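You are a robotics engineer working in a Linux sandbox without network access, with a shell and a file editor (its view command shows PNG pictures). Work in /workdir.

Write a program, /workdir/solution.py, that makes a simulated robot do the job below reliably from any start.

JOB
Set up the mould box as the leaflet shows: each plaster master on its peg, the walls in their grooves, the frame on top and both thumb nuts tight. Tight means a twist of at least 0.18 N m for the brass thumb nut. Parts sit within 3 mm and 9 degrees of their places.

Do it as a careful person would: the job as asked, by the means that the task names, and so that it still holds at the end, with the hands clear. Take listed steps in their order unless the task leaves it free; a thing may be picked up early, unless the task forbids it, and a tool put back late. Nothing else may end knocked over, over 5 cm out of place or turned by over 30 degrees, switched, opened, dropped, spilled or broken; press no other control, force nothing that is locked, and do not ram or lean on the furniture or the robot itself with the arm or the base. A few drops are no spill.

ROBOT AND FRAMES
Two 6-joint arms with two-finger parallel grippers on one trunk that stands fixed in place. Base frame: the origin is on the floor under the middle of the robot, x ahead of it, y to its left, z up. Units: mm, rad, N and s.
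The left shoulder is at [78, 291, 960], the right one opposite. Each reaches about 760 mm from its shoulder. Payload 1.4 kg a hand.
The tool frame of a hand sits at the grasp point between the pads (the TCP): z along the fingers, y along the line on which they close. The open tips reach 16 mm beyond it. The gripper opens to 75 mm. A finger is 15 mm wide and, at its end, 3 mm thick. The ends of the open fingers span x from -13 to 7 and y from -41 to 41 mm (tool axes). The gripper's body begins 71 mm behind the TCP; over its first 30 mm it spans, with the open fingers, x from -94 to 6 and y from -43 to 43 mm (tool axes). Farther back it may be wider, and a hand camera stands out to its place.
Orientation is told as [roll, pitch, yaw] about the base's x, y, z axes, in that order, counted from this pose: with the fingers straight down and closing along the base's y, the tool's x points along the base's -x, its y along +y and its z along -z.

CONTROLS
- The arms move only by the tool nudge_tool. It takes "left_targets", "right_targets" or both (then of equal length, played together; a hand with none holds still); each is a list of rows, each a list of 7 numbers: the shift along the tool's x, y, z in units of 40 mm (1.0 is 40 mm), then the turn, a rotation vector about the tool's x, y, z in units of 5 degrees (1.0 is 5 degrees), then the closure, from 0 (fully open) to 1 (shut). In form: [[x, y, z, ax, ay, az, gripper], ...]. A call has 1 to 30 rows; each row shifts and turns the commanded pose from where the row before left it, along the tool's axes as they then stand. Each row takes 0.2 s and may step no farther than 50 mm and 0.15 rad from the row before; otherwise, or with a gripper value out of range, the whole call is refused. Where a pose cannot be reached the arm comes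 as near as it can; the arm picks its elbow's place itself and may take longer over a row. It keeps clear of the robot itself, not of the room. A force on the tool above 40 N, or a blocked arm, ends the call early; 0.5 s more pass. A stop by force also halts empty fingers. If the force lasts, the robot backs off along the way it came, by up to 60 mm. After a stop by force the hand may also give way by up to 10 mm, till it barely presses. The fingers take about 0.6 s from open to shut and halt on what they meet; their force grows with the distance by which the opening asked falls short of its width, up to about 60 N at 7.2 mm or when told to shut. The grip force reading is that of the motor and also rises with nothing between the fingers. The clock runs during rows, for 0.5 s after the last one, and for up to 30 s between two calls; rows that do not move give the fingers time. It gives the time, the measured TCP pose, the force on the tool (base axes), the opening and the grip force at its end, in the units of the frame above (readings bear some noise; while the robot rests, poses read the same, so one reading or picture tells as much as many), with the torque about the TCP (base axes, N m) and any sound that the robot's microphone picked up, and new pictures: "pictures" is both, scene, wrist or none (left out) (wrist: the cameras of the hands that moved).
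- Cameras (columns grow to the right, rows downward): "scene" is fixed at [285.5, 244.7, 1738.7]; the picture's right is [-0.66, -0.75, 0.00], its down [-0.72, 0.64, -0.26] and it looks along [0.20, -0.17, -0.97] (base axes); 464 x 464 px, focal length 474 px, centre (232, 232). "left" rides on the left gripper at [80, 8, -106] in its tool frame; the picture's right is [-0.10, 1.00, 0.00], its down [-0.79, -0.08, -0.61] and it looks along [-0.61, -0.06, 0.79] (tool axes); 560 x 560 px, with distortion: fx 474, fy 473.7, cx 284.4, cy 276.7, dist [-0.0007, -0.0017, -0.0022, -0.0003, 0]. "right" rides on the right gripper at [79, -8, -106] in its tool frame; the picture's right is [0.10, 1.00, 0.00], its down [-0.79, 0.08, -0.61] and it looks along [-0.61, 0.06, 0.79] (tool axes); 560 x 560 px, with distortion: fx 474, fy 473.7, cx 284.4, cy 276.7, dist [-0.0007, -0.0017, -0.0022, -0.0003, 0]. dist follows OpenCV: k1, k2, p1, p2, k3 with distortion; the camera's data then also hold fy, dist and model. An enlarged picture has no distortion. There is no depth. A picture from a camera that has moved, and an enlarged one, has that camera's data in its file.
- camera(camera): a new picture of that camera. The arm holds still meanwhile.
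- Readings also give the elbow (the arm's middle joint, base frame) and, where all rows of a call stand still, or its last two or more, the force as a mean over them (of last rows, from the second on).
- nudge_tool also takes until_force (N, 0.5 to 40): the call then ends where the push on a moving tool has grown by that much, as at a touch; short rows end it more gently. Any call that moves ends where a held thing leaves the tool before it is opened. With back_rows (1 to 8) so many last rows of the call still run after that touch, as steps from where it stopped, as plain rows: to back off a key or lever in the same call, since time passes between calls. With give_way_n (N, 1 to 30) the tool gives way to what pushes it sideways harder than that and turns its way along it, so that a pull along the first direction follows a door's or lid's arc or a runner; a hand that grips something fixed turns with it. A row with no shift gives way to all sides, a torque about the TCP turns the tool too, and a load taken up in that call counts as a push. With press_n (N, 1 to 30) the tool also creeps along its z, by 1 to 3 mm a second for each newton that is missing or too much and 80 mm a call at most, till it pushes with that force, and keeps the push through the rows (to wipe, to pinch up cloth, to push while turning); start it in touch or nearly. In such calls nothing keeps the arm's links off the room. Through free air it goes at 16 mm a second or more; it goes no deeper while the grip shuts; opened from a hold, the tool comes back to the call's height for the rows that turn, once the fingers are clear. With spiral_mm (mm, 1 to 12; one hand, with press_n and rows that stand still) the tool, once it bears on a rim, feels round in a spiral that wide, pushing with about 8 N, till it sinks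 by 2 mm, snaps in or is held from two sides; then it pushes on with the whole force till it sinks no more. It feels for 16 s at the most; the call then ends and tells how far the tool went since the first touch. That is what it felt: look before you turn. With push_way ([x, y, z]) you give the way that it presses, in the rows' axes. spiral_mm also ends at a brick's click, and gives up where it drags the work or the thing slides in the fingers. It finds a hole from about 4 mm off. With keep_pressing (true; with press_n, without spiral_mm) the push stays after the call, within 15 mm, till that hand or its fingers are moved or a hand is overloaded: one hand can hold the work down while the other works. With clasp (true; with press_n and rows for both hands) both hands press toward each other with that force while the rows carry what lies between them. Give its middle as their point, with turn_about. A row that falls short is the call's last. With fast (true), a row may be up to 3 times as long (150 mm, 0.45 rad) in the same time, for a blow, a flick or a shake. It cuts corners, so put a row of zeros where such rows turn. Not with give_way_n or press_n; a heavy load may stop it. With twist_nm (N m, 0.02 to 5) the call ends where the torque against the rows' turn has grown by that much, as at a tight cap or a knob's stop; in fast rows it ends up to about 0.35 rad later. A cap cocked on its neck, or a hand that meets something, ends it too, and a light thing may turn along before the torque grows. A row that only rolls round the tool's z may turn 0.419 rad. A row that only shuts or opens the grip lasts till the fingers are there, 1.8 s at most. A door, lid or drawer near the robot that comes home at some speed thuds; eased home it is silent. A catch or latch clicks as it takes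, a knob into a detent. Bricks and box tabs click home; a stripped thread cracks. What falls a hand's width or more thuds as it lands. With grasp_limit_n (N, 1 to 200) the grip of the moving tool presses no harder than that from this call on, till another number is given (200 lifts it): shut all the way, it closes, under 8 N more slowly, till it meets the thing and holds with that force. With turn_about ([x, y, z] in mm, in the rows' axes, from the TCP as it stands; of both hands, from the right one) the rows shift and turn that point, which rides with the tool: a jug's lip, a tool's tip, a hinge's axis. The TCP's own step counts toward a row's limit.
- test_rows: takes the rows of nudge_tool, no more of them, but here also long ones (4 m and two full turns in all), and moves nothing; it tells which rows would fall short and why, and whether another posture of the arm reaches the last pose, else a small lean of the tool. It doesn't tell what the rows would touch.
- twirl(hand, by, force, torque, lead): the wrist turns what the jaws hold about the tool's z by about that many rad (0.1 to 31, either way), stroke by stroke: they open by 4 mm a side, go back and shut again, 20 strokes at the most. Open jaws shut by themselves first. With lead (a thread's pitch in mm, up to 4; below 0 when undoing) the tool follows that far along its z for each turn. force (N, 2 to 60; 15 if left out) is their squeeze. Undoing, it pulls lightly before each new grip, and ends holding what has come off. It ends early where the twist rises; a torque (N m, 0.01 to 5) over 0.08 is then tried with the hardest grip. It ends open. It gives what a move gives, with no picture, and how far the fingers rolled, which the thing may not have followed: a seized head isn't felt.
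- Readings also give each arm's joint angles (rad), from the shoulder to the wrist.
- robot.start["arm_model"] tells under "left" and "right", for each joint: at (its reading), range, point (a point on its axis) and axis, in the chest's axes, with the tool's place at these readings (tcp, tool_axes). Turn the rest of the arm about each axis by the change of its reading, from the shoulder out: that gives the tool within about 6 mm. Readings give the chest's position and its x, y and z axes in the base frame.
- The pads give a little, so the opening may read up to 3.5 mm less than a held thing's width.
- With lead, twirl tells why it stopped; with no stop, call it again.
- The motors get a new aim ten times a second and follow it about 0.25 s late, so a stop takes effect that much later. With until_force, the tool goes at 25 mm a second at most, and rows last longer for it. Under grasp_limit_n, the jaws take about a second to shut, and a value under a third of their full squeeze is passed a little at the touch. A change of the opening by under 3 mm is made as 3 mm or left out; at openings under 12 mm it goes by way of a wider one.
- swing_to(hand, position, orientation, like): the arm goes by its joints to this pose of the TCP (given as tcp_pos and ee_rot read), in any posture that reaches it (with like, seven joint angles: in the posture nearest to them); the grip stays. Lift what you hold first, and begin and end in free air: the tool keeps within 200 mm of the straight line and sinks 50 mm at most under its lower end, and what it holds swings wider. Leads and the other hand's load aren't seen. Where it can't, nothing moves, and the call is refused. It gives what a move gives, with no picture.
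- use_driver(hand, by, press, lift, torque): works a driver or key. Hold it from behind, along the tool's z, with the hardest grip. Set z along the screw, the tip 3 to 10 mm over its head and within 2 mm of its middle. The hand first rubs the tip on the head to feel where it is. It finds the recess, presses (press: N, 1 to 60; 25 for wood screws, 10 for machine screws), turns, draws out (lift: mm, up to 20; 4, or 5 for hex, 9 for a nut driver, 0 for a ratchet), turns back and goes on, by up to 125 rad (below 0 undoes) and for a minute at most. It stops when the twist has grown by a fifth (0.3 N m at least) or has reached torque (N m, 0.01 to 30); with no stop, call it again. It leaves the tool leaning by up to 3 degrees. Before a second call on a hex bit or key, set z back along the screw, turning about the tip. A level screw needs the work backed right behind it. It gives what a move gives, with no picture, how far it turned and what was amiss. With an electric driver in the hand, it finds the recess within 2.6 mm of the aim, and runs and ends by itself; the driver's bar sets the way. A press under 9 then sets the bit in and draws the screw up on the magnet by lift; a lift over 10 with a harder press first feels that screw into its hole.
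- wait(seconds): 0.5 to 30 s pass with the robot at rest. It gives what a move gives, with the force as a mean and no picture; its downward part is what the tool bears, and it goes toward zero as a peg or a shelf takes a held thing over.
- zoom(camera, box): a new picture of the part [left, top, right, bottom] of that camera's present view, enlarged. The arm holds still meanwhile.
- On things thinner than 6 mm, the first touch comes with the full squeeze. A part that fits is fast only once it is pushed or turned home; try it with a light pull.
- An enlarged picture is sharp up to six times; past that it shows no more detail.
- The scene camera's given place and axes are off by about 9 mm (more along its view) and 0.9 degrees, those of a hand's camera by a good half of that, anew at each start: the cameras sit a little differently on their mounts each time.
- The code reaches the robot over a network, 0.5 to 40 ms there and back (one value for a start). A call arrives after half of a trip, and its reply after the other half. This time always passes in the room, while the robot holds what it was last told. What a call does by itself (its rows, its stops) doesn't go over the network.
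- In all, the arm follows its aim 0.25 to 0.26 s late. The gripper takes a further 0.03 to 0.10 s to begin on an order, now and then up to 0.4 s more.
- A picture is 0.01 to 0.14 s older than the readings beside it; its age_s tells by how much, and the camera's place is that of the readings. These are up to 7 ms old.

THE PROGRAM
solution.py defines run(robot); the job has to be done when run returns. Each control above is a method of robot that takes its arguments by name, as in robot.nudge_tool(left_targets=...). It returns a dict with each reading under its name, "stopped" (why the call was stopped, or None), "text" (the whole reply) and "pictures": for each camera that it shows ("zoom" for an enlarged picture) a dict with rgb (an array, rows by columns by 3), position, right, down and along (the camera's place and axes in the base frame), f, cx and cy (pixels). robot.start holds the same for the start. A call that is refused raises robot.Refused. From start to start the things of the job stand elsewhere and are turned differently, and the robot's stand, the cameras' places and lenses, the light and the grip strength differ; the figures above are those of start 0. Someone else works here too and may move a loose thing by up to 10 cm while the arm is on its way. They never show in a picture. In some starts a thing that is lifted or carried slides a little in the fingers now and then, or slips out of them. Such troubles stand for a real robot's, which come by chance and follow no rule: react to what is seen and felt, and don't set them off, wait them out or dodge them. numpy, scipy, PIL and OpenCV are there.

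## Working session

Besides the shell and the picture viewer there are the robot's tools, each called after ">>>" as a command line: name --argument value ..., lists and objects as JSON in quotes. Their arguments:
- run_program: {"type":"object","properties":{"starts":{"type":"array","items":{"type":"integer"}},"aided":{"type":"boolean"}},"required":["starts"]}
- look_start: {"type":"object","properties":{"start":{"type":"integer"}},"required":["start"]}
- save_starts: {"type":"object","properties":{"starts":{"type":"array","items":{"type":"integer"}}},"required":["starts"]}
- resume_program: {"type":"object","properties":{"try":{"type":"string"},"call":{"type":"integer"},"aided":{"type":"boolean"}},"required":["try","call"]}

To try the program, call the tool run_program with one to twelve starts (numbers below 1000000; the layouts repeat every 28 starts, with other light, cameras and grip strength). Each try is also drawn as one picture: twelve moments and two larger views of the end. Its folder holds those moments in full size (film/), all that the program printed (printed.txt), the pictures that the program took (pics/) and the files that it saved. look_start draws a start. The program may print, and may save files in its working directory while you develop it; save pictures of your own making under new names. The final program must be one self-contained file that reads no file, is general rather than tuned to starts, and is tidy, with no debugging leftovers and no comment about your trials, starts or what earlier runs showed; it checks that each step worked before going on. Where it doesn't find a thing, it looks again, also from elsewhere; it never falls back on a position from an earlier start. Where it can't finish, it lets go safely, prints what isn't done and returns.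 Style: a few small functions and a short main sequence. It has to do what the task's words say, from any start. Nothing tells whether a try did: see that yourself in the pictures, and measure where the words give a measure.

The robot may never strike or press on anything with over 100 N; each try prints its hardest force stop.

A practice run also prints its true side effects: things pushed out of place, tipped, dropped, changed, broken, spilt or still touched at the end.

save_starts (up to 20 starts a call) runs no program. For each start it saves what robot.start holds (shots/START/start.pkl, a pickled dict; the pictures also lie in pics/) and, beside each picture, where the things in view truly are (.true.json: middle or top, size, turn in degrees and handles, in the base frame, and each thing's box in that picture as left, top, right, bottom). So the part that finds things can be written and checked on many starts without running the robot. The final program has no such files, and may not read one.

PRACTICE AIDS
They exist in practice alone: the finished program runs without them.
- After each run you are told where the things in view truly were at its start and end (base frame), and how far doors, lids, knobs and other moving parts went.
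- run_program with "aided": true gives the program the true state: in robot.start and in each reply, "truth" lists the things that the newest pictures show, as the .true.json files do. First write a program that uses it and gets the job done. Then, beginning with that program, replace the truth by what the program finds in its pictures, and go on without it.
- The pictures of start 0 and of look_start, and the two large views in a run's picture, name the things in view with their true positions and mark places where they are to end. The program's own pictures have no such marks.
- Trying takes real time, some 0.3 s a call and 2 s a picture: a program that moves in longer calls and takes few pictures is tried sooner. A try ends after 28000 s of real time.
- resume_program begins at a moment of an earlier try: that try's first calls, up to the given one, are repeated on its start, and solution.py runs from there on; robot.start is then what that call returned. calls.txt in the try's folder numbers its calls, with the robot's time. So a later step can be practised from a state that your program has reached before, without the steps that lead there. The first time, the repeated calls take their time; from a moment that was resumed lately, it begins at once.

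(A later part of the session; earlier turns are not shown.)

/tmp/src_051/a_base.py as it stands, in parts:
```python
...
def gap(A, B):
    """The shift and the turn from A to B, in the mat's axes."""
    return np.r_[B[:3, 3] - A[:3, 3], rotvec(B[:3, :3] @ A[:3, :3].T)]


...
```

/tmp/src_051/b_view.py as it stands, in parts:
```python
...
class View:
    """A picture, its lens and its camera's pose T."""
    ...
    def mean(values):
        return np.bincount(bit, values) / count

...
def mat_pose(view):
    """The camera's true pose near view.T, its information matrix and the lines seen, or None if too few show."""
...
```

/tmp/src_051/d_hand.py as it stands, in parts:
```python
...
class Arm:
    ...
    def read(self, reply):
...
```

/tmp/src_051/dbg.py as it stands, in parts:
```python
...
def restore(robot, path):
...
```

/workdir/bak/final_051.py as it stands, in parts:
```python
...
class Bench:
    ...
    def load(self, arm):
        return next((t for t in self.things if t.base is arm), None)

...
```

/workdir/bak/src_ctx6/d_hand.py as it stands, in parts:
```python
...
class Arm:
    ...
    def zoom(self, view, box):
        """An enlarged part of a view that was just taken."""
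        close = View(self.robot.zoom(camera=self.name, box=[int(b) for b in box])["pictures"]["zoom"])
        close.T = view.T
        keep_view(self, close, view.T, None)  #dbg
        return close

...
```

```bash
cd /workdir && sed -n 486,510p runs/051_start137/calls.txt | tr '\n' ';'; echo; sed -n 256,291p runs/051_start134/calls.txt | tr '\n' ';'; echo; cat dev/pl.py | head -20; python3 - <<'E'
import cv2,numpy as np
L=[('137','487_right'),('137','493_left'),('137','509_left'),('137','577_left'),('134','247_left'),('134','257_left'),('134','270_left'),('134','274_left'),('134','277_left')]
ims=[]
for s,n in L:
    im=cv2.resize(cv2.imread(f'runs/051_start{s}/pics/{n}.png'),(440,440)); cv2.putText(im,s+' '+n,(4,16),0,.55,(0,255,255),1); ims.append(im)
cv2.imwrite('v/a.png',np.vstack([np.hstack(ims[k:k+3]) for k in (0,3,6)]))
E
```

```text
486 765.9 s nudge_tool;487 766.7 s swing_to;488 766.7 s camera;489 769.5 s nudge_tool;490 770.2 s swing_to;491 771.2 s nudge_tool;492 774.8 s nudge_tool;493 775.6 s swing_to;494 775.6 s camera;495 778.1 s nudge_tool;496 778.9 s swing_to;497 778.9 s camera;498 781.2 s nudge_tool;499 782.0 s swing_to;500 782.0 s camera;501 786.3 s nudge_tool;502 787.0 s swing_to;503 787.0 s camera;504 789.2 s nudge_tool;505 789.9 s swing_to;506 789.9 s camera;507 792.7 s nudge_tool;508 793.4 s swing_to;509 793.4 s camera;510 796.5 s nudge_tool;
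256 480.2 s camera;257 482.8 s nudge_tool;258 483.5 s swing_to;259 483.5 s camera;260 485.8 s nudge_tool;261 486.6 s swing_to;262 486.6 s camera;263 490.9 s nudge_tool;264 491.6 s swing_to;265 491.6 s camera;266 493.7 s nudge_tool;267 494.4 s swing_to;268 494.5 s camera;269 497.2 s nudge_tool;270 498.0 s swing_to;271 498.0 s camera;272 500.9 s nudge_tool;273 501.7 s swing_to;274 501.7 s camera;275 504.9 s nudge_tool;276 505.6 s swing_to;277 505.6 s camera;278 509.6 s nudge_tool;279 510.4 s swing_to;280 510.4 s camera;281 511.4 s nudge_tool;282 516.7 s nudge_tool;283 517.4 s swing_to;284 517.4 s camera;285 520.0 s nudge_tool;286 520.7 s swing_to;287 520.7 s camera;288 523.1 s nudge_tool;289 523.8 s swing_to;290 523.8 s camera;291 528.3 s nudge_tool;
import numpy as np,cv2
def jet(c,lo=None,hi=None):
    c=np.asarray(c,float);lo=c.min() if lo is None else lo;hi=c.max() if hi is None else hi
    return cv2.applyColorMap((np.clip((c-lo)/(hi-lo+1e-9),0,1)*255).astype('u1')[:,None],cv2.COLORMAP_JET)[:,0]
def scat(x,y,c=None,yl=None,xl=None,W=560,H=400,title='',r=1,line=False):
    x=np.asarray(x,float);y=np.asarray(y,float)
    im=np.full((H,W,3),255,'u1');xl=xl or (x.min(),x.max()+1e-9);yl=yl or (y.min(),y.max()+1e-9)
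    U=lambda x:40+(x-xl[0])/(xl[1]-xl[0])*(W-50);V=lambda y:H-20-(y-yl[0])/(yl[1]-yl[0])*(H-40)
    for t in np.linspace(*xl,6): cv2.line(im,(int(U(t)),20),(int(U(t)),H-20),(220,220,220));cv2.putText(im,'%.4g'%t,(int(U(t))-15,H-5),0,.4,(0,0,0))
    for t in np.linspace(*yl,5): cv2.line(im,(40,int(V(t))),(W-10,int(V(t))),(220,220,220));cv2.putText(im,'%.3g'%t,(0,int(V(t))+4),0,.4,(0,0,0))
    col=jet(c) if c is not None else np.zeros((len(x),3))
    if line: cv2.polylines(im,[np.c_[U(x),V(y)].astype(int)],False,(170,170,170))
    for a,b,k in zip(U(x),V(y),col): cv2.circle(im,(int(a),int(b)),r-1 if r==1 else r,tuple(int(v) for v in k),-1)
    cv2.putText(im,title,(45,14),0,.5,(0,0,0))
    return im
def tile(ims,cols,path='v/a.png'):
    H=max(i.shape[0] for i in ims);W=max(i.shape[1] for i in ims)
    ims=[cv2.copyMakeBorder(np.ascontiguousarray(i),0,H-i.shape[0],0,W-i.shape[1],0) for i in ims]
    while len(ims)%cols: ims.append(np.zeros_like(ims[0]))
    cv2.imwrite(path,np.vstack([np.hstack(ims[i:i+cols]) for i in range(0,len(ims),cols)]))
```

View /workdir/v/a.png

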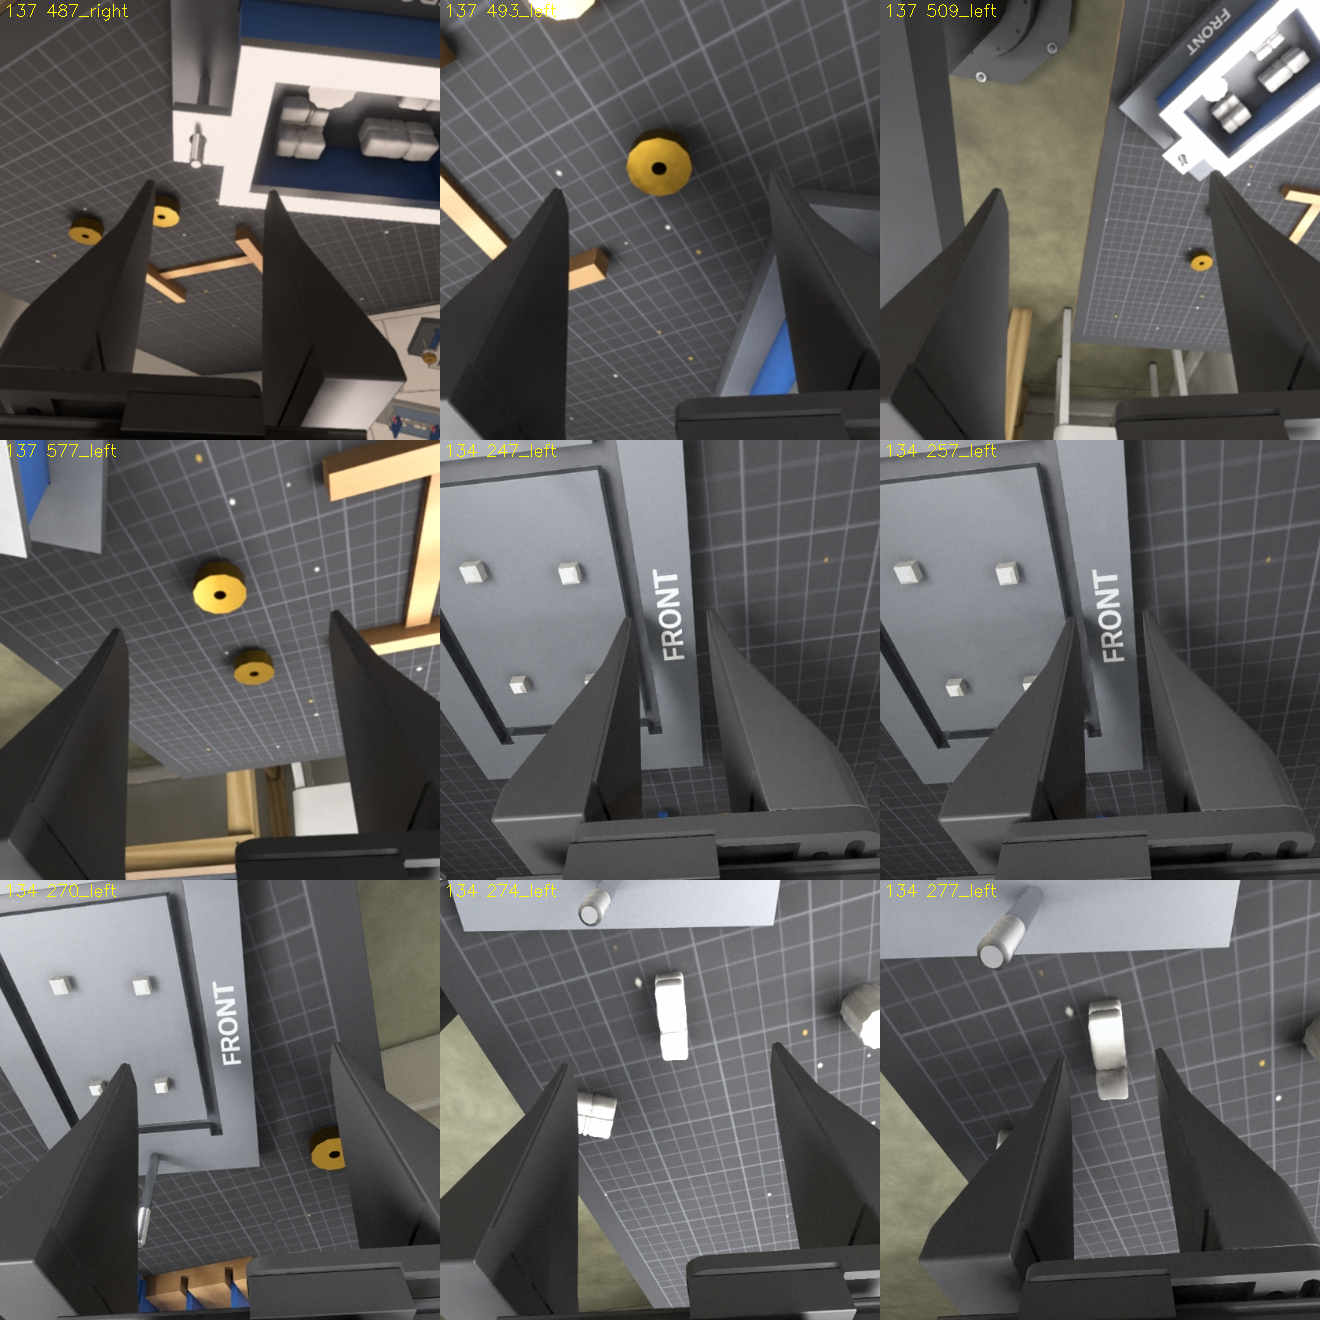

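```bash
cd /workdir && python3 - <<'E'
import glob
for s,pic in ((137,493),(134,277)):
    R=f'runs/051_start{s}'
    pics=sorted({int(f.split('/')[-1].split('_')[0]) for f in glob.glob(R+'/pics/*.png')}-{0})
    calls=[l.split() for l in open(R+'/calls.txt')]
    cams=[int(c[0]) for c in calls if c[-1]=='camera']
    k=pics.index(pic); print(s,len(pics),len(cams),cams[k],cams[k+1])
    print('; '.join(' '.join(c) for c in calls[cams[k]-3:cams[k+1]]))
E
cat > solution.py <<'E'
def run(robot):
    print(robot.start["text"])
    for name in ("left", "scene"):
        robot.camera(camera=name)
    robot.zoom(camera="scene", box=[150, 180, 350, 380])
E
```

```text
137 180 180 448 464
446 714.5 s nudge_tool; 447 715.2 s swing_to; 448 715.2 s camera; 449 716.8 s nudge_tool; 450 717.5 s swing_to; 451 718.3 s swing_to; 452 719.0 s nudge_tool; 453 721.9 s nudge_tool; 454 722.6 s swing_to; 455 723.4 s swing_to; 456 724.3 s nudge_tool; 457 725.6 s nudge_tool; 458 726.4 s swing_to; 459 727.3 s nudge_tool; 460 728.6 s nudge_tool; 461 729.5 s nudge_tool; 462 735.5 s nudge_tool; 463 736.3 s swing_to; 464 736.3 s camera
134 204 204 243 256
241 462.6 s nudge_tool; 242 463.8 s nudge_tool; 243 463.8 s camera; 244 465.9 s nudge_tool; 245 467.1 s nudge_tool; 246 468.2 s nudge_tool; 247 469.3 s nudge_tool; 248 470.0 s swing_to; 249 470.7 s swing_to; 250 471.6 s nudge_tool; 251 474.6 s nudge_tool; 252 475.9 s nudge_tool; 253 476.8 s nudge_tool; 254 479.5 s nudge_tool; 255 480.2 s swing_to; 256 480.2 s camera
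```

>>> resume_program --try "051_start134" --call 247

```text
start 134: the program ran to its end; ended at 469 s after 3 calls; force stops 1, the hardest at 40 N; side effects: none; picture: runs/052_start134/film.png
truly, at the start (base frame, mm): grooved mould plate middle [554.0, 203.0, 776.0], turned -94.0 degrees; wall block master middle [422.0, 150.0, 749.0], turned 133.0 degrees; double step master middle [350.0, 464.0, 751.0], turned 178.0 degrees; fluted column master middle [492.0, -16.0, 752.0], turned 95.0 degrees; floor square master middle [409.0, 74.0, 746.0], turned -108.0 degrees; long mould wall middle [572.0, 432.0, 767.0], turned -90.0 degrees; short mould wall middle [488.0, 432.0, 767.0], turned -90.0 degrees; long mould wall middle [530.0, 432.0, 767.0], turned -90.0 degrees; short mould wall middle [446.0, 432.0, 767.0], turned -90.0 degrees; clamping frame middle [641.0, -17.0, 757.0], turned -79.0 degrees; brass thumb nut middle [495.0, 61.0, 747.0], turned 55.0 degrees; brass thumb nut middle [682.0, 132.0, 747.0], turned -164.0 degrees; slotted parts holder middle [509.0, 432.0, 749.0], turned -90.0 degrees; door middle [-100.0, 772.0, 999.0], turned to 0.0 degrees (shut 0.0, open 100.0)
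truly, at the end (base frame, mm): grooved mould plate middle [415.0, 147.0, 776.0], turned -105.0 degrees; wall block master middle [401.0, 8.0, 749.0], turned 80.0 degrees; double step master middle [350.0, 464.0, 751.0], turned 178.0 degrees; fluted column master middle [492.0, -16.0, 752.0], turned 95.0 degrees; floor square master middle [339.0, -42.0, 746.0], turned -119.0 degrees; long mould wall middle [572.0, 432.0, 767.0], turned -90.0 degrees; short mould wall middle [488.0, 432.0, 767.0], turned -90.0 degrees; long mould wall middle [530.0, 432.0, 767.0], turned -90.0 degrees; short mould wall middle [446.0, 432.0, 767.0], turned -90.0 degrees; clamping frame middle [641.0, -17.0, 757.0], turned -79.0 degrees; brass thumb nut middle [682.0, 132.0, 747.0], turned -164.0 degrees; ribbed parts rest middle [641.0, -17.0, 747.0], turned -79.0 degrees; slotted parts holder middle [509.0, 432.0, 749.0], turned -90.0 degrees
truly, parts that move: door turns from 0 (shut) to 100 (open) degrees: 0 at the start, 0 to 0 on the way, 0 at the end
t: 469.3
left_tcp_pos: [399.6, -1.7, 759.1]
left_ee_rot: [0.032, -0.017, -1.787]
left_force: [1.1, 0.3, -0.1]
left_torque: [-0.07, -0.01, -0.02]
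left_width: 33.4
left_grasp_force: 0.0
left_joint angles: [0.808, 0.986, 0.0, 1.258, 0.864, 1.574, -0.979]
left_elbow: [226.1, 126.0, 1106.0]
right_tcp_pos: [283.1, -394.1, 958.9]
right_ee_rot: [0.021, -0.016, -0.007]
right_force: [1.0, 0.1, 0.5]
right_torque: [-0.03, 0.01, 0.03]
right_width: 75.0
right_grasp_force: 0.1
right_joint angles: [-0.354, 0.038, 0.0, 1.868, 1.227, 1.546, -0.347]
right_elbow: [88.0, -309.9, 1224.0]
left joints allow a turn about the tool's z of: [1.047, -3.142]
chest position: [0.1, -0.1, 960.1]
chest axes: [[1.0, 0.0, 0.0], [0.0, 1.0, 0.0], [0.0, 0.0, 1.0]]
stops so far: 1, the hardest at 40 N
stopped in row 3 (left hand): the force on the tool passed its limit at 40 N (the readings are from after the stop); the commanded pose is now the measured one
```

>>> resume_program --try "051_start137" --call 449

```text
start 137: the program ran to its end; ended at 717 s after 3 calls; force stops 1, the hardest at 40 N; side effects: none; picture: runs/053_start137/film.png
truly, at the start (base frame, mm): grooved mould plate middle [514.0, 173.0, 776.0], turned -77.0 degrees; wall block master middle [462.0, 309.0, 749.0], turned -14.0 degrees; double step master middle [381.0, 190.0, 751.0], turned -134.0 degrees; fluted column master middle [648.0, 125.0, 752.0], turned 38.0 degrees; floor square master middle [696.0, 169.0, 746.0], turned 135.0 degrees; long mould wall middle [562.0, 407.0, 767.0], turned -116.0 degrees; short mould wall middle [486.0, 443.0, 767.0], turned -116.0 degrees; long mould wall middle [524.0, 425.0, 767.0], turned -116.0 degrees; short mould wall middle [448.0, 461.0, 767.0], turned -116.0 degrees; clamping frame middle [559.0, -109.0, 757.0], turned -93.0 degrees; brass thumb nut middle [454.0, -87.0, 747.0],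 turned 32.0 degrees; brass thumb nut middle [449.0, -164.0, 747.0], turned 113.0 degrees; ribbed parts rest middle [559.0, -109.0, 747.0], turned -93.0 degrees; slotted parts holder middle [505.0, 434.0, 749.0], turned -116.0 degrees; door middle [-100.0, 772.0, 999.0], turned to 0.0 degrees (shut 0.0, open 100.0)
truly, at the end (base frame, mm): grooved mould plate middle [412.0, 73.0, 776.0], turned -124.0 degrees; wall block master middle [441.0, 85.0, 763.0], turned -124.0 degrees; floor square master middle [414.0, 106.0, 760.0], turned 146.0 degrees; long mould wall middle [380.0, 95.0, 770.0], turned 56.0 degrees; short mould wall middle [446.0, 121.0, 770.0], turned 146.0 degrees; long mould wall middle [444.0, 51.0, 770.0], turned -124.0 degrees; short mould wall middle [379.0, 24.0, 770.0], turned 146.0 degrees; clamping frame middle [412.0, 73.0, 795.0], turned -124.0 degrees; brass thumb nut middle [451.0, -86.0, 747.0], turned 31.0 degrees; brass thumb nut middle [449.0, -164.0, 747.0], turned 113.0 degrees; ribbed parts rest middle [559.0, -109.0, 747.0], turned -93.0 degrees; leaflet middle [846.0, 81.0, 873.0], turned -87.0 degrees
truly, parts that move: door turns from 0 (shut) to 100 (open) degrees: 0 at the start, 0 to 0 on the way, 0 at the end
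t: 716.8
left_tcp_pos: [445.9, -96.7, 762.4]
left_ee_rot: [0.003, 0.023, 1.279]
left_force: [-6.7, 5.4, -2.4]
left_torque: [0.04, 0.02, 0.09]
left_width: 46.9
left_grasp_force: 0.9
left_joint angles: [0.721, 1.391, 0.0, 0.442, 1.302, 1.55, 2.0]
left_elbow: [270.0, 115.1, 1007.1]
right_tcp_pos: [283.0, -396.9, 963.8]
right_ee_rot: [-0.012, -0.041, 0.047]
right_force: [0.7, 1.1, -0.7]
right_torque: [0.02, 0.01, -0.01]
right_width: 44.6
right_grasp_force: 0.1
right_joint angles: [-0.344, 0.005, 0.0, 1.878, 1.215, 1.567, -0.389]
right_elbow: [79.9, -307.1, 1224.1]
left joints allow a turn about the tool's z of: [0.0, 0.0]
chest position: [-0.1, -0.1, 959.9]
chest axes: [[1.0, 0.0, 0.0], [0.0, 1.0, 0.0], [0.0, 0.0, 1.0]]
stops so far: 1, the hardest at 40 N
stopped in row 4 (left hand): the force on the tool passed its limit at 40 N (the readings are from after the stop); the commanded pose is now the measured one
```

>>> resume_program --try "051_start137" --call 453

```text
start 137: the program ran to its end; ended at 722 s after 3 calls; force stops 2, the hardest at 40 N; side effects: none; picture: runs/054_start137/film.png
truly, at the start (base frame, mm): grooved mould plate middle [514.0, 173.0, 776.0], turned -77.0 degrees; wall block master middle [462.0, 309.0, 749.0], turned -14.0 degrees; double step master middle [381.0, 190.0, 751.0], turned -134.0 degrees; fluted column master middle [648.0, 125.0, 752.0], turned 38.0 degrees; floor square master middle [696.0, 169.0, 746.0], turned 135.0 degrees; long mould wall middle [562.0, 407.0, 767.0], turned -116.0 degrees; short mould wall middle [486.0, 443.0, 767.0], turned -116.0 degrees; long mould wall middle [524.0, 425.0, 767.0], turned -116.0 degrees; short mould wall middle [448.0, 461.0, 767.0], turned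 -116.0 degrees; clamping frame middle [559.0, -109.0, 757.0], turned -93.0 degrees; brass thumb nut middle [454.0, -87.0, 747.0], turned 32.0 degrees; brass thumb nut middle [449.0, -164.0, 747.0], turned 113.0 degrees; ribbed parts rest middle [559.0, -109.0, 747.0], turned -93.0 degrees; slotted parts holder middle [505.0, 434.0, 749.0], turned -116.0 degrees; door middle [-100.0, 772.0, 999.0], turned to 0.0 degrees (shut 0.0, open 100.0)
truly, at the end (base frame, mm): grooved mould plate middle [412.0, 73.0, 776.0], turned -124.0 degrees; double step master middle [408.0, 42.0, 765.0], turned -124.0 degrees; fluted column master middle [382.0, 64.0, 766.0], turned -56.0 degrees; long mould wall middle [380.0, 95.0, 770.0], turned 56.0 degrees; short mould wall middle [446.0, 121.0, 770.0], turned 146.0 degrees; long mould wall middle [444.0, 51.0, 770.0], turned -124.0 degrees; short mould wall middle [379.0, 24.0, 770.0], turned 146.0 degrees; clamping frame middle [412.0, 73.0, 795.0], turned -124.0 degrees; brass thumb nut middle [451.0, -86.0, 747.0], turned 31.0 degrees; brass thumb nut middle [449.0, -164.0, 747.0], turned 113.0 degrees; ribbed parts rest middle [559.0, -109.0, 747.0], turned -93.0 degrees; leaflet middle [846.0, 81.0, 873.0], turned -87.0 degrees
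truly, parts that move: door turns from 0 (shut) to 100 (open) degrees: 0 at the start, 0 to 0 on the way, 0 at the end
t: 721.9
left_tcp_pos: [472.7, -118.9, 888.5]
left_ee_rot: [-0.217, 0.119, 1.265]
left_force: [0.0, -0.1, -1.2]
left_torque: [-0.03, -0.04, 0.04]
left_width: 58.9
left_grasp_force: 0.2
left_joint angles: [0.719, 1.187, 0.0, 0.394, 1.314, 1.552, 2.0]
left_elbow: [259.0, 125.1, 1059.1]
right_tcp_pos: [283.1, -396.9, 963.8]
right_ee_rot: [-0.012, -0.041, 0.047]
right_force: [0.7, 1.1, -0.6]
right_torque: [0.02, 0.0, -0.01]
right_width: 44.6
right_grasp_force: 0.1
right_joint angles: [-0.344, 0.005, 0.0, 1.878, 1.215, 1.567, -0.389]
right_elbow: [79.9, -307.1, 1224.1]
left joints allow a turn about the tool's z of: [0.0, 0.0]
chest position: [-0.1, -0.1, 959.9]
chest axes: [[1.0, 0.0, 0.0], [0.0, 1.0, 0.0], [0.0, 0.0, 1.0]]
stops so far: 2, the hardest at 40 N
stopped in row 12 (left hand): the force on the tool passed its limit at 40 N (the readings are from after the stop); the commanded pose is now the measured one
```

```bash
cd /workdir && cp bak/final_051.py solution.py && ls -d runs/05[2-9]*
```

```text
runs/052_start134
runs/053_start137
runs/054_start137
```

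```bash
cd /workdir && cmp solution.py bak/final_051.py && python3 - <<'E'
import pickle,glob
f=sorted(glob.glob('shots/*/start.pkl'))[0]
s=pickle.load(open(f,'rb'))
m=s['arm_model']['left']
print(type(m), m.keys() if hasattr(m,'keys') else '')
for j in (m['joints'] if 'joints' in m else m): print(j)
E
cat src/h_znuts.py; grep -n "slack\|MARGIN" src/g_plan.py
```

```text
<class 'dict'> dict_keys(['at', 'range', 'point', 'axis', 'slides', 'tcp', 'tool_axes'])
at
range
point
axis
slides
tcp
tool_axes


# ---------------------------------------------------------------- the thumb nuts

FREE_TURNS, MOST_TURNS, SNUG, TIGHT, ROUND_NUT = 5.0, 8.0, 0.13, 0.26, 50.0


def on_nut(nut, yaw, dz=0.0):
    return flat(*nut.T[:2, 3], yaw, nut.T[2, 3] + dz) @ NUT_GRIP


def widest_stroke(bench, arm, nut):
    """The yaws at which an arm's widest clockwise stroke on a nut begins and ends."""
    points = bench.points(nut)

    def free(yaw):
        reached = min(arm.slack(on_nut(nut, yaw, dz)) for dz in (-30, 15)) > 3
        return reached and clearance(points, on_nut(nut, yaw, 3), ROUND_NUT) > 6

    spans = [list(yaws) for ok, yaws in itertools.groupby(np.arange(3.4, -3.4, -0.1), free) if ok]
    widest = max(spans, key=len, default=[0])
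    return widest[0], widest[-1]


def round_nut(arm, nut, start, end, dz=0.0):
    yaws = np.linspace(start, end, int(abs(end - start) / 0.125) + 2)
    return np.array([arm.towards(on_nut(nut, yaw, dz)) for yaw in yaws])


def take_nut(bench, arm, nut, yaw):
    """Shuts the fingers on a nut that they stand round; where the nut has moved, so has the plate."""
    view = bench.look(arm)
    sight(bench, view, bench.plate, 3)
    local, was = nut.local, nut.T
    seek(bench, view, nut)
    bench.plate.put(pose(gap(was, nut.T)[:3]) @ bench.plate.T)
    nut.local = local
    nutline(bench, arm, nut, nut.seat, "nut")  #dbg
    arm.settle(on_nut(nut, yaw), PAD, (1.0, 1.3, 0.03), 4)
    arm.grip(0, grasp_limit_n=55)
    expect(abs(arm.width - 26.5) < 3, "the fingers missed a thumb nut", Lost)


def stroke(arm, nut, yaw, last, twist):
    """Turns a nut toward the last yaw or till it takes a twist, pressing the plate down; returns the yaw reached."""
    depth, felt = 0.0, [0.0, 0.0 if nut.turns < FREE_TURNS - 1 else 0.1]
    while yaw > last + 0.01 and nut.twist < twist:
        press, step = (24, 0.15) if max(felt[-2:]) > 0.08 else (12, 0.6)
        while arm.push[2] < press - 5 and depth < 2.2 * press:
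            depth += min(press - arm.push[2], 15)
            arm.grind(round_nut(arm, nut, yaw, yaw, -depth))
        step = min(step, yaw - last)
        arm.grind(round_nut(arm, nut, yaw, yaw - step, -depth))
        yaw, nut.turns = yaw - step, nut.turns + step / (2 * np.pi)
        if nut.turns < FREE_TURNS - 1:
            arm.idle_twists.append(arm.push[5])
        felt.append(arm.push[5] - np.median(arm.idle_twists))
        nut.twist = min(felt[-2:]) if len(felt) > 3 else 0.0
    note("  NUT turns", nut.turns, "depth", depth, "F", arm.push[:3], "idle", np.median(arm.idle_twists), (np.array(felt[2:]) * 100).astype(int))  #dbg
    arm.ease()
    arm.grip(ROUND_NUT)
    nut.local = raised(nut.seat, -min(nut.turns, THREAD))
    return yaw


def screw(bench, nut, turns, twist):
    """Screws a nut down, stroke by stroke, till it has made so many turns or takes a twist."""
    strokes = {arm: widest_stroke(bench, arm, nut) for arm in bench.arms}
    arm = max(strokes, key=lambda a: np.ptp(strokes[a]))
    first, last = strokes[arm]
    note("NUT", arm.name, first, last)  #dbg
    expect(first > last, "a thumb nut is out of reach")
    come_over(bench, arm, on_nut(nut, first))
    seek(bench, bench.look(arm), bench.plate)
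    arm.closure = 1 - ROUND_NUT / JAW
    arm.go(on_nut(nut, first, 18))
    arm.go(on_nut(nut, first), 6)
    while True:
        take_nut(bench, arm, nut, first)
        yaw = stroke(arm, nut, first, max(last, first - 2 * np.pi * (turns - nut.turns)), twist)
        if nut.twist >= twist or nut.turns > turns - 0.02:
            return arm.go(raised(arm.tool, 40), 14)
        arm.follow(round_nut(arm, nut, yaw, first)[1:])


def tighten(bench):
    """Runs both nuts down before either is drawn tight, since one alone would lever the frame up."""
    a, b = bench.all_of(NUT)
    stages = (a, FREE_TURNS, SNUG), (b, MOST_TURNS, SNUG), (a, MOST_TURNS, TIGHT), (b, MOST_TURNS, TIGHT)
    for nut, turns, twist in stages:
        if nut.twist < twist and nut.turns < turns - 0.02:
            screw(bench, nut, turns, twist)
            checkpoint(bench, "screwed")  #dbg
        if turns == MOST_TURNS and nut.twist < twist:
            nut.turns = FREE_TURNS
            raise Trouble("a thumb nut does not draw tight")
9:RELEASE, MARGIN, HOPELESS, CLOSE_BY = 6.0, 15.0, 20.0, 235.0
65:    slack = np.minimum(arm.slack(T), arm.slack(raised(T, 50)) + 6) - margin
66:    return np.where(slack > 0, 4 * np.exp(-abs(slack) / 12) + 4 * np.exp(-abs(slack) / 4), HOPELESS - slack / 3)
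121:    onward = np.min([way.cost + least_reach_cost(way.arm, thing.shape, spots, way.grip, MARGIN)
195:    return np.mean([arm.slack(raised(nuts @ turn @ NUT_GRIP, 15)) > margin for turn in like_turns(NUT)], axis=0)
222:    return drag_plan(bench, bench.plate, bench.plate, goals, seating_cost(bench, goals, MARGIN) + moved)
```

```bash
cd /workdir && cat > dev/t50.py <<'E'
exec(open('/workdir/dev/lib.py').read())
Rs=[r for r in sorted(glob.glob('/workdir/runs/04[3-8]_*')+glob.glob('/workdir/runs/050_*')) if os.path.exists(r+'/v060.pkl') and glob.glob(r+'/ck_*')]
E=[]
for R in Rs:
    cks=sorted(glob.glob(R+'/ck_*.pkl'),key=lambda f:int(f.split('_')[-1][:-4]))
    b=restore(None,cks[-1])
    Q={'left':[],'right':[]}
    for f in glob.glob(R+'/v*.pkl'):
        d=pickle.load(open(f,'rb')); Q[d['name']].append(d['q'][5])
    for a in b.arms:
        E.append((a.error[5],a.error[14],min(Q[a.name]),max(Q[a.name])))
        if abs(a.error[5])>0.07: print(R.split('/')[-1],a.name,np.round(E[-1],3).tolist())
E=np.array(E); print(len(E),np.percentile(abs(E[:,0]),[50,90,99,100]).tolist(), (np.maximum(-E[:,2],E[:,3])>1.95).mean())
E
python3 dev/t50.py; grep -h "force on the tool" runs/04[3-8]_*/log.txt runs/050_*/log.txt | cut -c1-120; grep -l "force on the tool" runs/04[3-8]_*/log.txt runs/050_*/log.txt
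```

```text
043_start67 left [0.098, -0.001, -1.791, 1.602]
045_start67 left [0.1, -0.002, -1.148, 1.946]
046_start75 right [-0.079, -0.001, -1.758, 1.878]
047_start95 left [0.095, -0.004, -1.8, 1.944]
048_start103 right [-0.083, -0.0, -1.882, 1.882]
050_start123 left [0.102, -0.001, -1.798, 1.936]
050_start125 left [-0.305, -0.072, -1.762, 1.92]
126 [0.03227670888930691, 0.06188659735325375, 0.10120633857684672, 0.30455908940341947] 0.3888888888888889
```

```bash
cd /workdir && python3 - <<'E'
import pickle,glob
s=pickle.load(open(sorted(glob.glob('shots/*/start.pkl'))[0],'rb'))
print(s['arm_model']['left']['range'])
E
cat > dev/t51.py <<'E'
exec(open('/workdir/dev/lib.py').read())
import json
# the roll offset of the left arm in the unaided try at 137, from its own pictures
R='/workdir/runs/051_start137'
def view(n):
    d=json.load(open(f'{R}/pics/{n}.json')); d['rgb']=cv2.imread(f'{R}/pics/{n}.png')[:,:,::-1].copy(); return View(d)
for n in ('000_left','287_left','493_left','509_left','577_left','672_left'):
    v=view(n); f=mat_pose(v)
    if f:
        g=gap(v.T,f[0]); print(n,g[:3],np.degrees(g[3:]))
E
python3 dev/t51.py; for r in 043_start67 047_start95 050_start123; do grep -E "NUT" runs/$r/log.txt | cut -c1-170 | tail -5; done
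```

```text
[[-2.58309, 3.01942], [-1.53589, 2.05949], [0.0, 0.0], [0.03491, 3.05433], [-1.53589, 1.53589], [0.03491, 3.10669], [-2.05949, 2.05949]]
000_left [ 0.2  10.58 -7.75] [-3.26  2.48 -1.61]
287_left [-6.52 15.75 -5.73] [-1.38  3.7  -1.59]
493_left [-14.6  -16.89 -27.19] [ 3.79  2.48 -1.76]
509_left [-2.12 16.18 -5.98] [ 4.68  1.81 -1.69]
577_left [-6.99 17.62 -9.53] [ 4.69  2.01 -1.67]
672_left [ -8.91  22.23 -15.68] [ 1.74  3.15 -1.64]
825 NUT right 2.8 -1.3
848   NUT turns 5.65 depth 56.5 F (1.5,-3.9,16.9) idle 0.1 (-5,-6,0,0,-1,4,0,0,4)
873   NUT turns 6.23 depth 55.7 F (3.5,0.9,14.8) idle 0.1 (1,0,1,3,7,12,13,21,23,22,29,28)
876 NUT left 1.8 -2.3
892   NUT turns 6.28 depth 52.0 F (-9.7,3.5,21) idle 0.08 (30,35)
810 NUT left 1.8 -2.3
833   NUT turns 5.65 depth 48.5 F (-1.1,-2.6,16.5) idle 0.09 (3,2,-1,2,0,0,0,2,4)
858   NUT turns 6.27 depth 57.4 F (-3.5,-2.5,18.5) idle 0.09 (4,1,1,4,2,8,12,12,11,16,22,22,26,31)
861 NUT right 2.8 -1.3
881   NUT turns 6.25 depth 55.3 F (-5.4,-4.4,21.5) idle 0.09 (31,37)
```

```bash
cd /workdir && cat > dev/t52.py <<'E'
exec(open('/workdir/dev/lib.py').read())
Rs=[r for r in sorted(glob.glob('/workdir/runs/04[3-8]_*')+glob.glob('/workdir/runs/050_*')) if os.path.exists(r+'/v060.pkl') and glob.glob(r+'/ck_*') and 'start125' not in r]
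rows=[]
for R in Rs:
    cks=sorted(glob.glob(R+'/ck_*.pkl'),key=lambda f:int(f.split('_')[-1][:-4]))
    b=restore(None,cks[-1])
    for name,goal,last,miss,lead in pickle.load(open(R+'/moves.pkl','rb')):
        q=goal+miss; s=np.sign(q[5]); e=getattr(b,name).error
        rows.append((s*goal[5],s*q[5],s*e[5],s*(q[5]+e[5]),goal[3],q[3],e[3],q[3]+e[3]))
r=np.array(rows); print(len(r))
print('roll goal,read,err,true'); print(r[np.argsort(-r[:,3])[:14],:4].round(3).tolist()); print(r[np.argsort(-r[:,1])[:8],:4].round(3).tolist())
print('wrist'); print(r[np.argsort(-r[:,7])[:14],4:].round(3).tolist())
E
python3 dev/t52.py; sed -n 55,135p src/g_plan.py
```

```text
13561
roll goal,read,err,true
[[2.001, 2.008, 0.046, 2.054], [2.003, 2.007, 0.046, 2.053], [2.005, 2.006, 0.046, 2.052], [2.003, 2.004, 0.046, 2.05], [2.005, 2.004, 0.046, 2.05], [2.003, 2.004, 0.046, 2.05], [2.0, 2.004, 0.045, 2.049], [1.972, 1.983, 0.066, 2.049], [1.972, 1.981, 0.066, 2.046], [1.999, 2.002, 0.045, 2.046], [1.94, 1.946, 0.1, 2.046], [1.942, 1.946, 0.1, 2.046], [2.0, 1.998, 0.046, 2.045], [2.001, 2.0, 0.045, 2.044]]
[[2.02, 2.022, -0.064, 1.958], [2.02, 2.021, -0.064, 1.956], [2.018, 2.018, -0.035, 1.983], [2.019, 2.018, -0.035, 1.983], [2.016, 2.018, -0.035, 1.983], [2.012, 2.017, -0.035, 1.983], [2.007, 2.012, 0.001, 2.013], [2.007, 2.011, 0.001, 2.012]]
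wrist
[[1.5, 1.522, 0.008, 1.53], [1.5, 1.51, 0.018, 1.528], [1.5, 1.501, 0.023, 1.524], [1.496, 1.5, 0.023, 1.523], [1.492, 1.492, 0.03, 1.522], [1.5, 1.51, 0.008, 1.517], [1.485, 1.495, 0.018, 1.514], [1.5, 1.498, 0.014, 1.512], [1.422, 1.424, 0.087, 1.511], [1.481, 1.487, 0.023, 1.51], [1.5, 1.491, 0.018, 1.51], [1.408, 1.419, 0.087, 1.506], [1.485, 1.48, 0.023, 1.504], [1.472, 1.48, 0.023, 1.503]]
             SHORT_WALL: [grip((0, 0, 36), 0, 6)]}


def like_turns(shape):
    """The turns that leave a shape as it is."""
    return flat(0, 0, np.arange(0, 2 * np.pi - 0.01, shape.period), 0)


def reach_cost(arm, T, margin=0.0):
    """What it costs to come down to tool poses: more near the end of the reach, and hopeless beyond it."""
    slack = np.minimum(arm.slack(T), arm.slack(raised(T, 50)) + 6) - margin
    return np.where(slack > 0, 4 * np.exp(-abs(slack) / 12) + 4 * np.exp(-abs(slack) / 4), HOPELESS - slack / 3)


def least_reach_cost(arm, shape, T, g, margin=0.0):
    return np.min([reach_cost(arm, T @ turn @ g.T, margin) for turn in like_turns(shape)], axis=0)


def room_above(points, T, width):
    return min(clearance(points, drawn_back(T, way), width, enough=12) for way in (0, 25, 60))


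def effort(arm, T, width, points):
    """The cost of coming down to a tool pose among other things."""
    cost = float(reach_cost(arm, T))
    if cost >= HOPELESS:
        return cost
    room = room_above(points, T, width) if at(T, TIPS)[:, 2].min() > TABLE else 0
    return cost + (8 * np.exp(-room / 3) + min(2.5 * arm.failures(T), 5) if room > 1.5 else HOPELESS)


def easiest(arm, shape, T, held, width, points):
    """The cost and the pose of the like-looking turn of pose T that is easiest for a grip."""
    return min(((effort(arm, U @ held, width, points), U) for U in T @ like_turns(shape)), key=lambda o: o[0])


def ways(bench, thing, T, grips, extra=12.0, without=()):
    """For each arm and grip, the cost of holding a thing at pose T, and the turn of T to take."""
    points = bench.points(thing, *without)
    for arm, g in itertools.product(bench.arms, grips[thing.shape]):
        cost, U = easiest(arm, thing.shape, T, g.T, g.width + min(g.extra, extra), points)
        yield Plan(cost + g.cost, thing, arm, g, U, U)


def cheapest(plans):
    return min(plans, key=lambda plan: plan.cost, default=Plan(np.inf, *[None] * 5))


def direct_plan(bench, thing, goal):
    """The cheapest way to take a thing to a goal in one grip."""
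    pairs = zip(ways(bench, thing, thing.T, SEATING_GRIPS), ways(bench, thing, goal, SEATING_GRIPS, RELEASE))
    return cheapest(pick._replace(cost=pick.cost + place.cost, goal=place.goal) for pick, place in pairs)


def relays(bench, thing, goal, picks, keep_clear=()):
    """Ways to take a thing to a free spot from which it can go to the goal in one grip.

    The goal of each pick tells how the thing is to be held over the spot.
    """
    radius, points = norm(thing.shape.size[:2]), bench.points(thing)
    taken = [(t.shape, t.T) for t in bench.things if t is not thing] + [(HOLDER, handy_holder(bench)), *keep_clear]
    free = ~covered(taken, radius + 18) & (abs(MAP[..., 1]) < 400)
    free &= (MAP[..., 0] > max(bench.mat[0, 0] + radius + 5, CLOSE_BY + 10)) & (MAP[..., 0] < 540)
    x, y = MAP[::8, ::8][free[::8, ::8]].T
    spots = flat(x[:, None], y[:, None], np.arange(0, 2 * np.pi, np.pi / 9)).reshape(-1, 4, 4)
    crowded = cKDTree(points[:, :2]).query(spots[:, :2, 3])[0] - radius
    onward = np.min([way.cost + least_reach_cost(way.arm, thing.shape, spots, way.grip, MARGIN)
                     for way in ways(bench, thing, goal, SEATING_GRIPS, RELEASE)], axis=0)
    onward += norm(spots[:, :2, 3] - thing.T[:2, 3]) / 200 + 12 * np.exp(-crowded / 12)
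    for pick in picks:
        tools = spots @ pick.goal @ pick.grip.held
        turned = abs(wrap(yaw_of(tools) - yaw_of(pick.start @ pick.grip.held)))
        costs = onward + reach_cost(pick.arm, tools) + turned / 3
        for k in np.argsort(costs)[:400:10]:
            put = effort(pick.arm, tools[k], pick.grip.width + RELEASE, points)
            if put < HOPELESS:
                yield pick._replace(cost=pick.cost + costs[k] + put, goal=spots[k] @ pick.goal)


def relay_plan(bench, thing, goal, keep_clear=()):
    picks = sorted(ways(bench, thing, thing.T, FETCHING_GRIPS), key=lambda way: way.cost)[:6]
```

```bash
cd /workdir && sed -n 1,56p src/g_plan.py; grep -n "TIPS\s*=\|PAD\b.*=" src/c_shape.py; ls runs/052_start134/pics; python3 - <<'E'
import cv2,glob,numpy as np
fs=sorted(glob.glob('runs/052_start134/pics/*.png'))
ims=[cv2.resize(cv2.imread(f),(620,620)) for f in fs if 'left' in f or 'zoom' in f][-2:]
cv2.imwrite('v/a.png',np.hstack(ims))
E
```

```text
# ---------------------------------------------------------------- grips and plans

Grip = collections.namedtuple("Grip", "T held width extra cost")
Plan = collections.namedtuple("Plan", "cost thing arm grip start goal")
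TIPS = np.array([(6, 0, 16), (-5, 0, 16), (-11, 0, 10), (-19, 0, 0)])
PAD = np.array([-1, 0, 10])
RELEASE, MARGIN, HOPELESS, CLOSE_BY = 6.0, 15.0, 20.0, 235.0
SEATS = [(WALL_BLOCK, flat(-26, 17, 0, PLATE_TOP)), (DOUBLE_STEP, flat(28, 15, 0, PLATE_TOP)),
         (COLUMN, flat(24, -19, 0, PLATE_TOP)), (FLOOR, flat(-28, -16, 0, PLATE_TOP)),
         (LONG_WALL, flat(0, 39, 0, GROOVE_FLOOR)), (LONG_WALL, flat(0, -39, np.pi, GROOVE_FLOOR)),
         (SHORT_WALL, flat(-59, 0, np.pi / 2, GROOVE_FLOOR)), (SHORT_WALL, flat(59, 0, np.pi / 2, GROOVE_FLOOR)),
         (FRAME, flat(0, 0, 0, WALL_TOP)), *[(NUT, flat(x, 0, 0, FRAME_TOP + THREAD)) for x in (-STUD_X, STUD_X)]]


def grip(point, yaw, width, lean=0.0, cost=0.0, extra=20.0, skew=0.0, short=0.0):
    """A tool pose on a thing: the pads' middle is over the point and their lowest corner is at its height.

    To reach farther the pads may stop short of the point, or come askew and turn the thing as they shut.
    """
    R = downward((0, 0, 0), 0, lean)[:3, :3]
    held = flat(*point[:2], yaw, point[2]) @ pose((-short - R[0] @ PAD, 0, -(TIPS @ R[2]).min()), R)
    return Grip(flat(0, 0, skew, 0) @ held, held, width, extra, cost + 2 * abs(lean) + 6 * abs(skew) + short / 3)


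def small_grips(sides, low, high, fetching):
    grips = [grip((0, 0, low), yaw, width, lean, cost) for yaw, width, cost in sides
             for lean in ([0, -0.25, 0.25, -0.45, 0.45, -0.62, 0.62, 0.72] if fetching else [0])]
    return grips + [grip((0, 0, high), yaw, width, lean, cost + 1, 30, skew, short)
                    for yaw, width, cost in sides * fetching for lean in (0.62, 0.72, 0.8, 0.87, 0.91, 0.95)
                    for skew in (0, -0.25, 0.25) for short in (0, 2)]


def all_grips(fetching):
    """For each shape, its grips apart from those that its symmetry gives."""
    quarter, both = np.pi / 2, (0, np.pi)
    return {WALL_BLOCK: small_grips([(0, 13, 0), (quarter, 38, 0.5)], 4, 9, fetching),
            DOUBLE_STEP: small_grips([(k * quarter, 25, 0.3 * (1 - k % 2)) for k in range(4)], 3, 4, fetching),
            COLUMN: small_grips([(0, 21, 0)], 6, 14, fetching),
            FLOOR: small_grips([(0, 25, 0)], 3, 4, fetching),
            NUT: small_grips([(0, 27, 0)], 5, 7, fetching),
            LONG_WALL: [grip((5, 0, 26), np.pi, 6), grip((-5, 0, 26), 0, 6)],
            SHORT_WALL: [grip((0, 0, 28), 0, 6)],
            FRAME: [grip((0, 39.5, z), yaw, 13, 0, 2 * (z > 0)) for yaw in both for z in (-9, 1)]
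            + [grip((72.5, 0, -4), quarter + yaw, 39, lean, 4) for yaw in both for lean in (0.3, 0.45, 0.6)],
            PLATE: [grip((x * s, y * s, 9.5), turn + yaw, width, lean, abs(x) / 60 + 4 * lean, 4.5)
                    for x, y, turn, width in [(x, 52.25, 0, 19.5) for x in (-45, 0, 45)] + [(80.25, 0, quarter, 35.5)]
                    for s in (1, -1) for yaw in both for lean in (0, 0.3, 0.55)]}


SEATING_GRIPS, FETCHING_GRIPS = all_grips(False), all_grips(True)
NUT_GRIP = SEATING_GRIPS[NUT][0].T
TOP_GRIPS = {LONG_WALL: [grip((0, 0, 36), yaw, 6, extra=24) for yaw in (0, np.pi)],
             SHORT_WALL: [grip((0, 0, 36), 0, 6)]}

283_left.json
283_left.png
284_scene.json
284_scene.png
285_zoom.json
285_zoom.png
```

View /workdir/v/a.png

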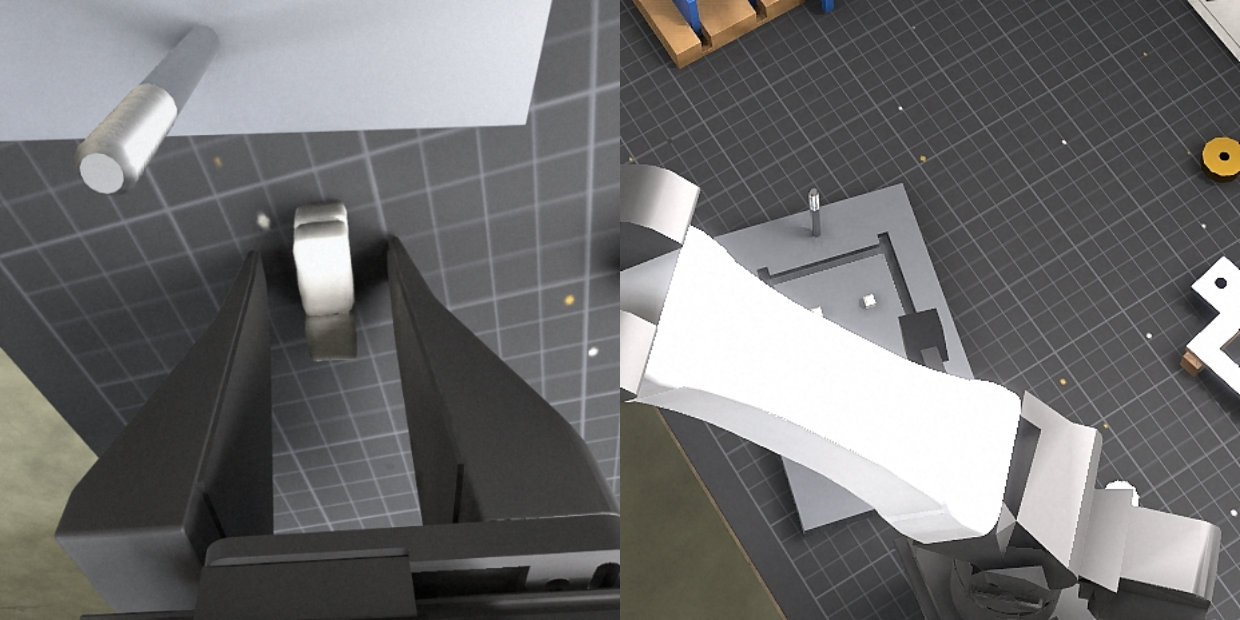

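```bash
cd /workdir && cat > dev/t53.py <<'E'
import glob,json,sys,numpy as np,cv2
# the three pictures before each later survey and the first close one after it
ims=[]
for s in sys.argv[2:]:
    R=f'/workdir/runs/{sys.argv[1]}_start{s}'
    fs=[f for f in sorted(glob.glob(R+'/pics/*.json'),key=lambda f:int(f.split('/')[-1].split('_')[0])) if 'scene' not in f]
    z=np.array([json.load(open(f))['position'][2] for f in fs])
    for k in range(22,len(fs)-18):
        if z[k]>1035 and z[k-1]<1035 and (z[k:k+17]>1030).all():
            for j in (k-3,k-2,k-1,k+18,k+19):
                im=cv2.resize(cv2.imread(fs[j][:-5]+'.png'),(300,300),interpolation=cv2.INTER_AREA)
                cv2.putText(im,s+' '+fs[j].split('/')[-1][:-5],(4,16),0,.5,(0,255,255),1); ims.append(im)
cv2.imwrite('v/a.png',np.vstack([np.hstack(ims[k:k+5]) for k in range(0,len(ims),5)]))
E
python3 dev/t53.py 051 136 139 141
```

```text
(no output)
```

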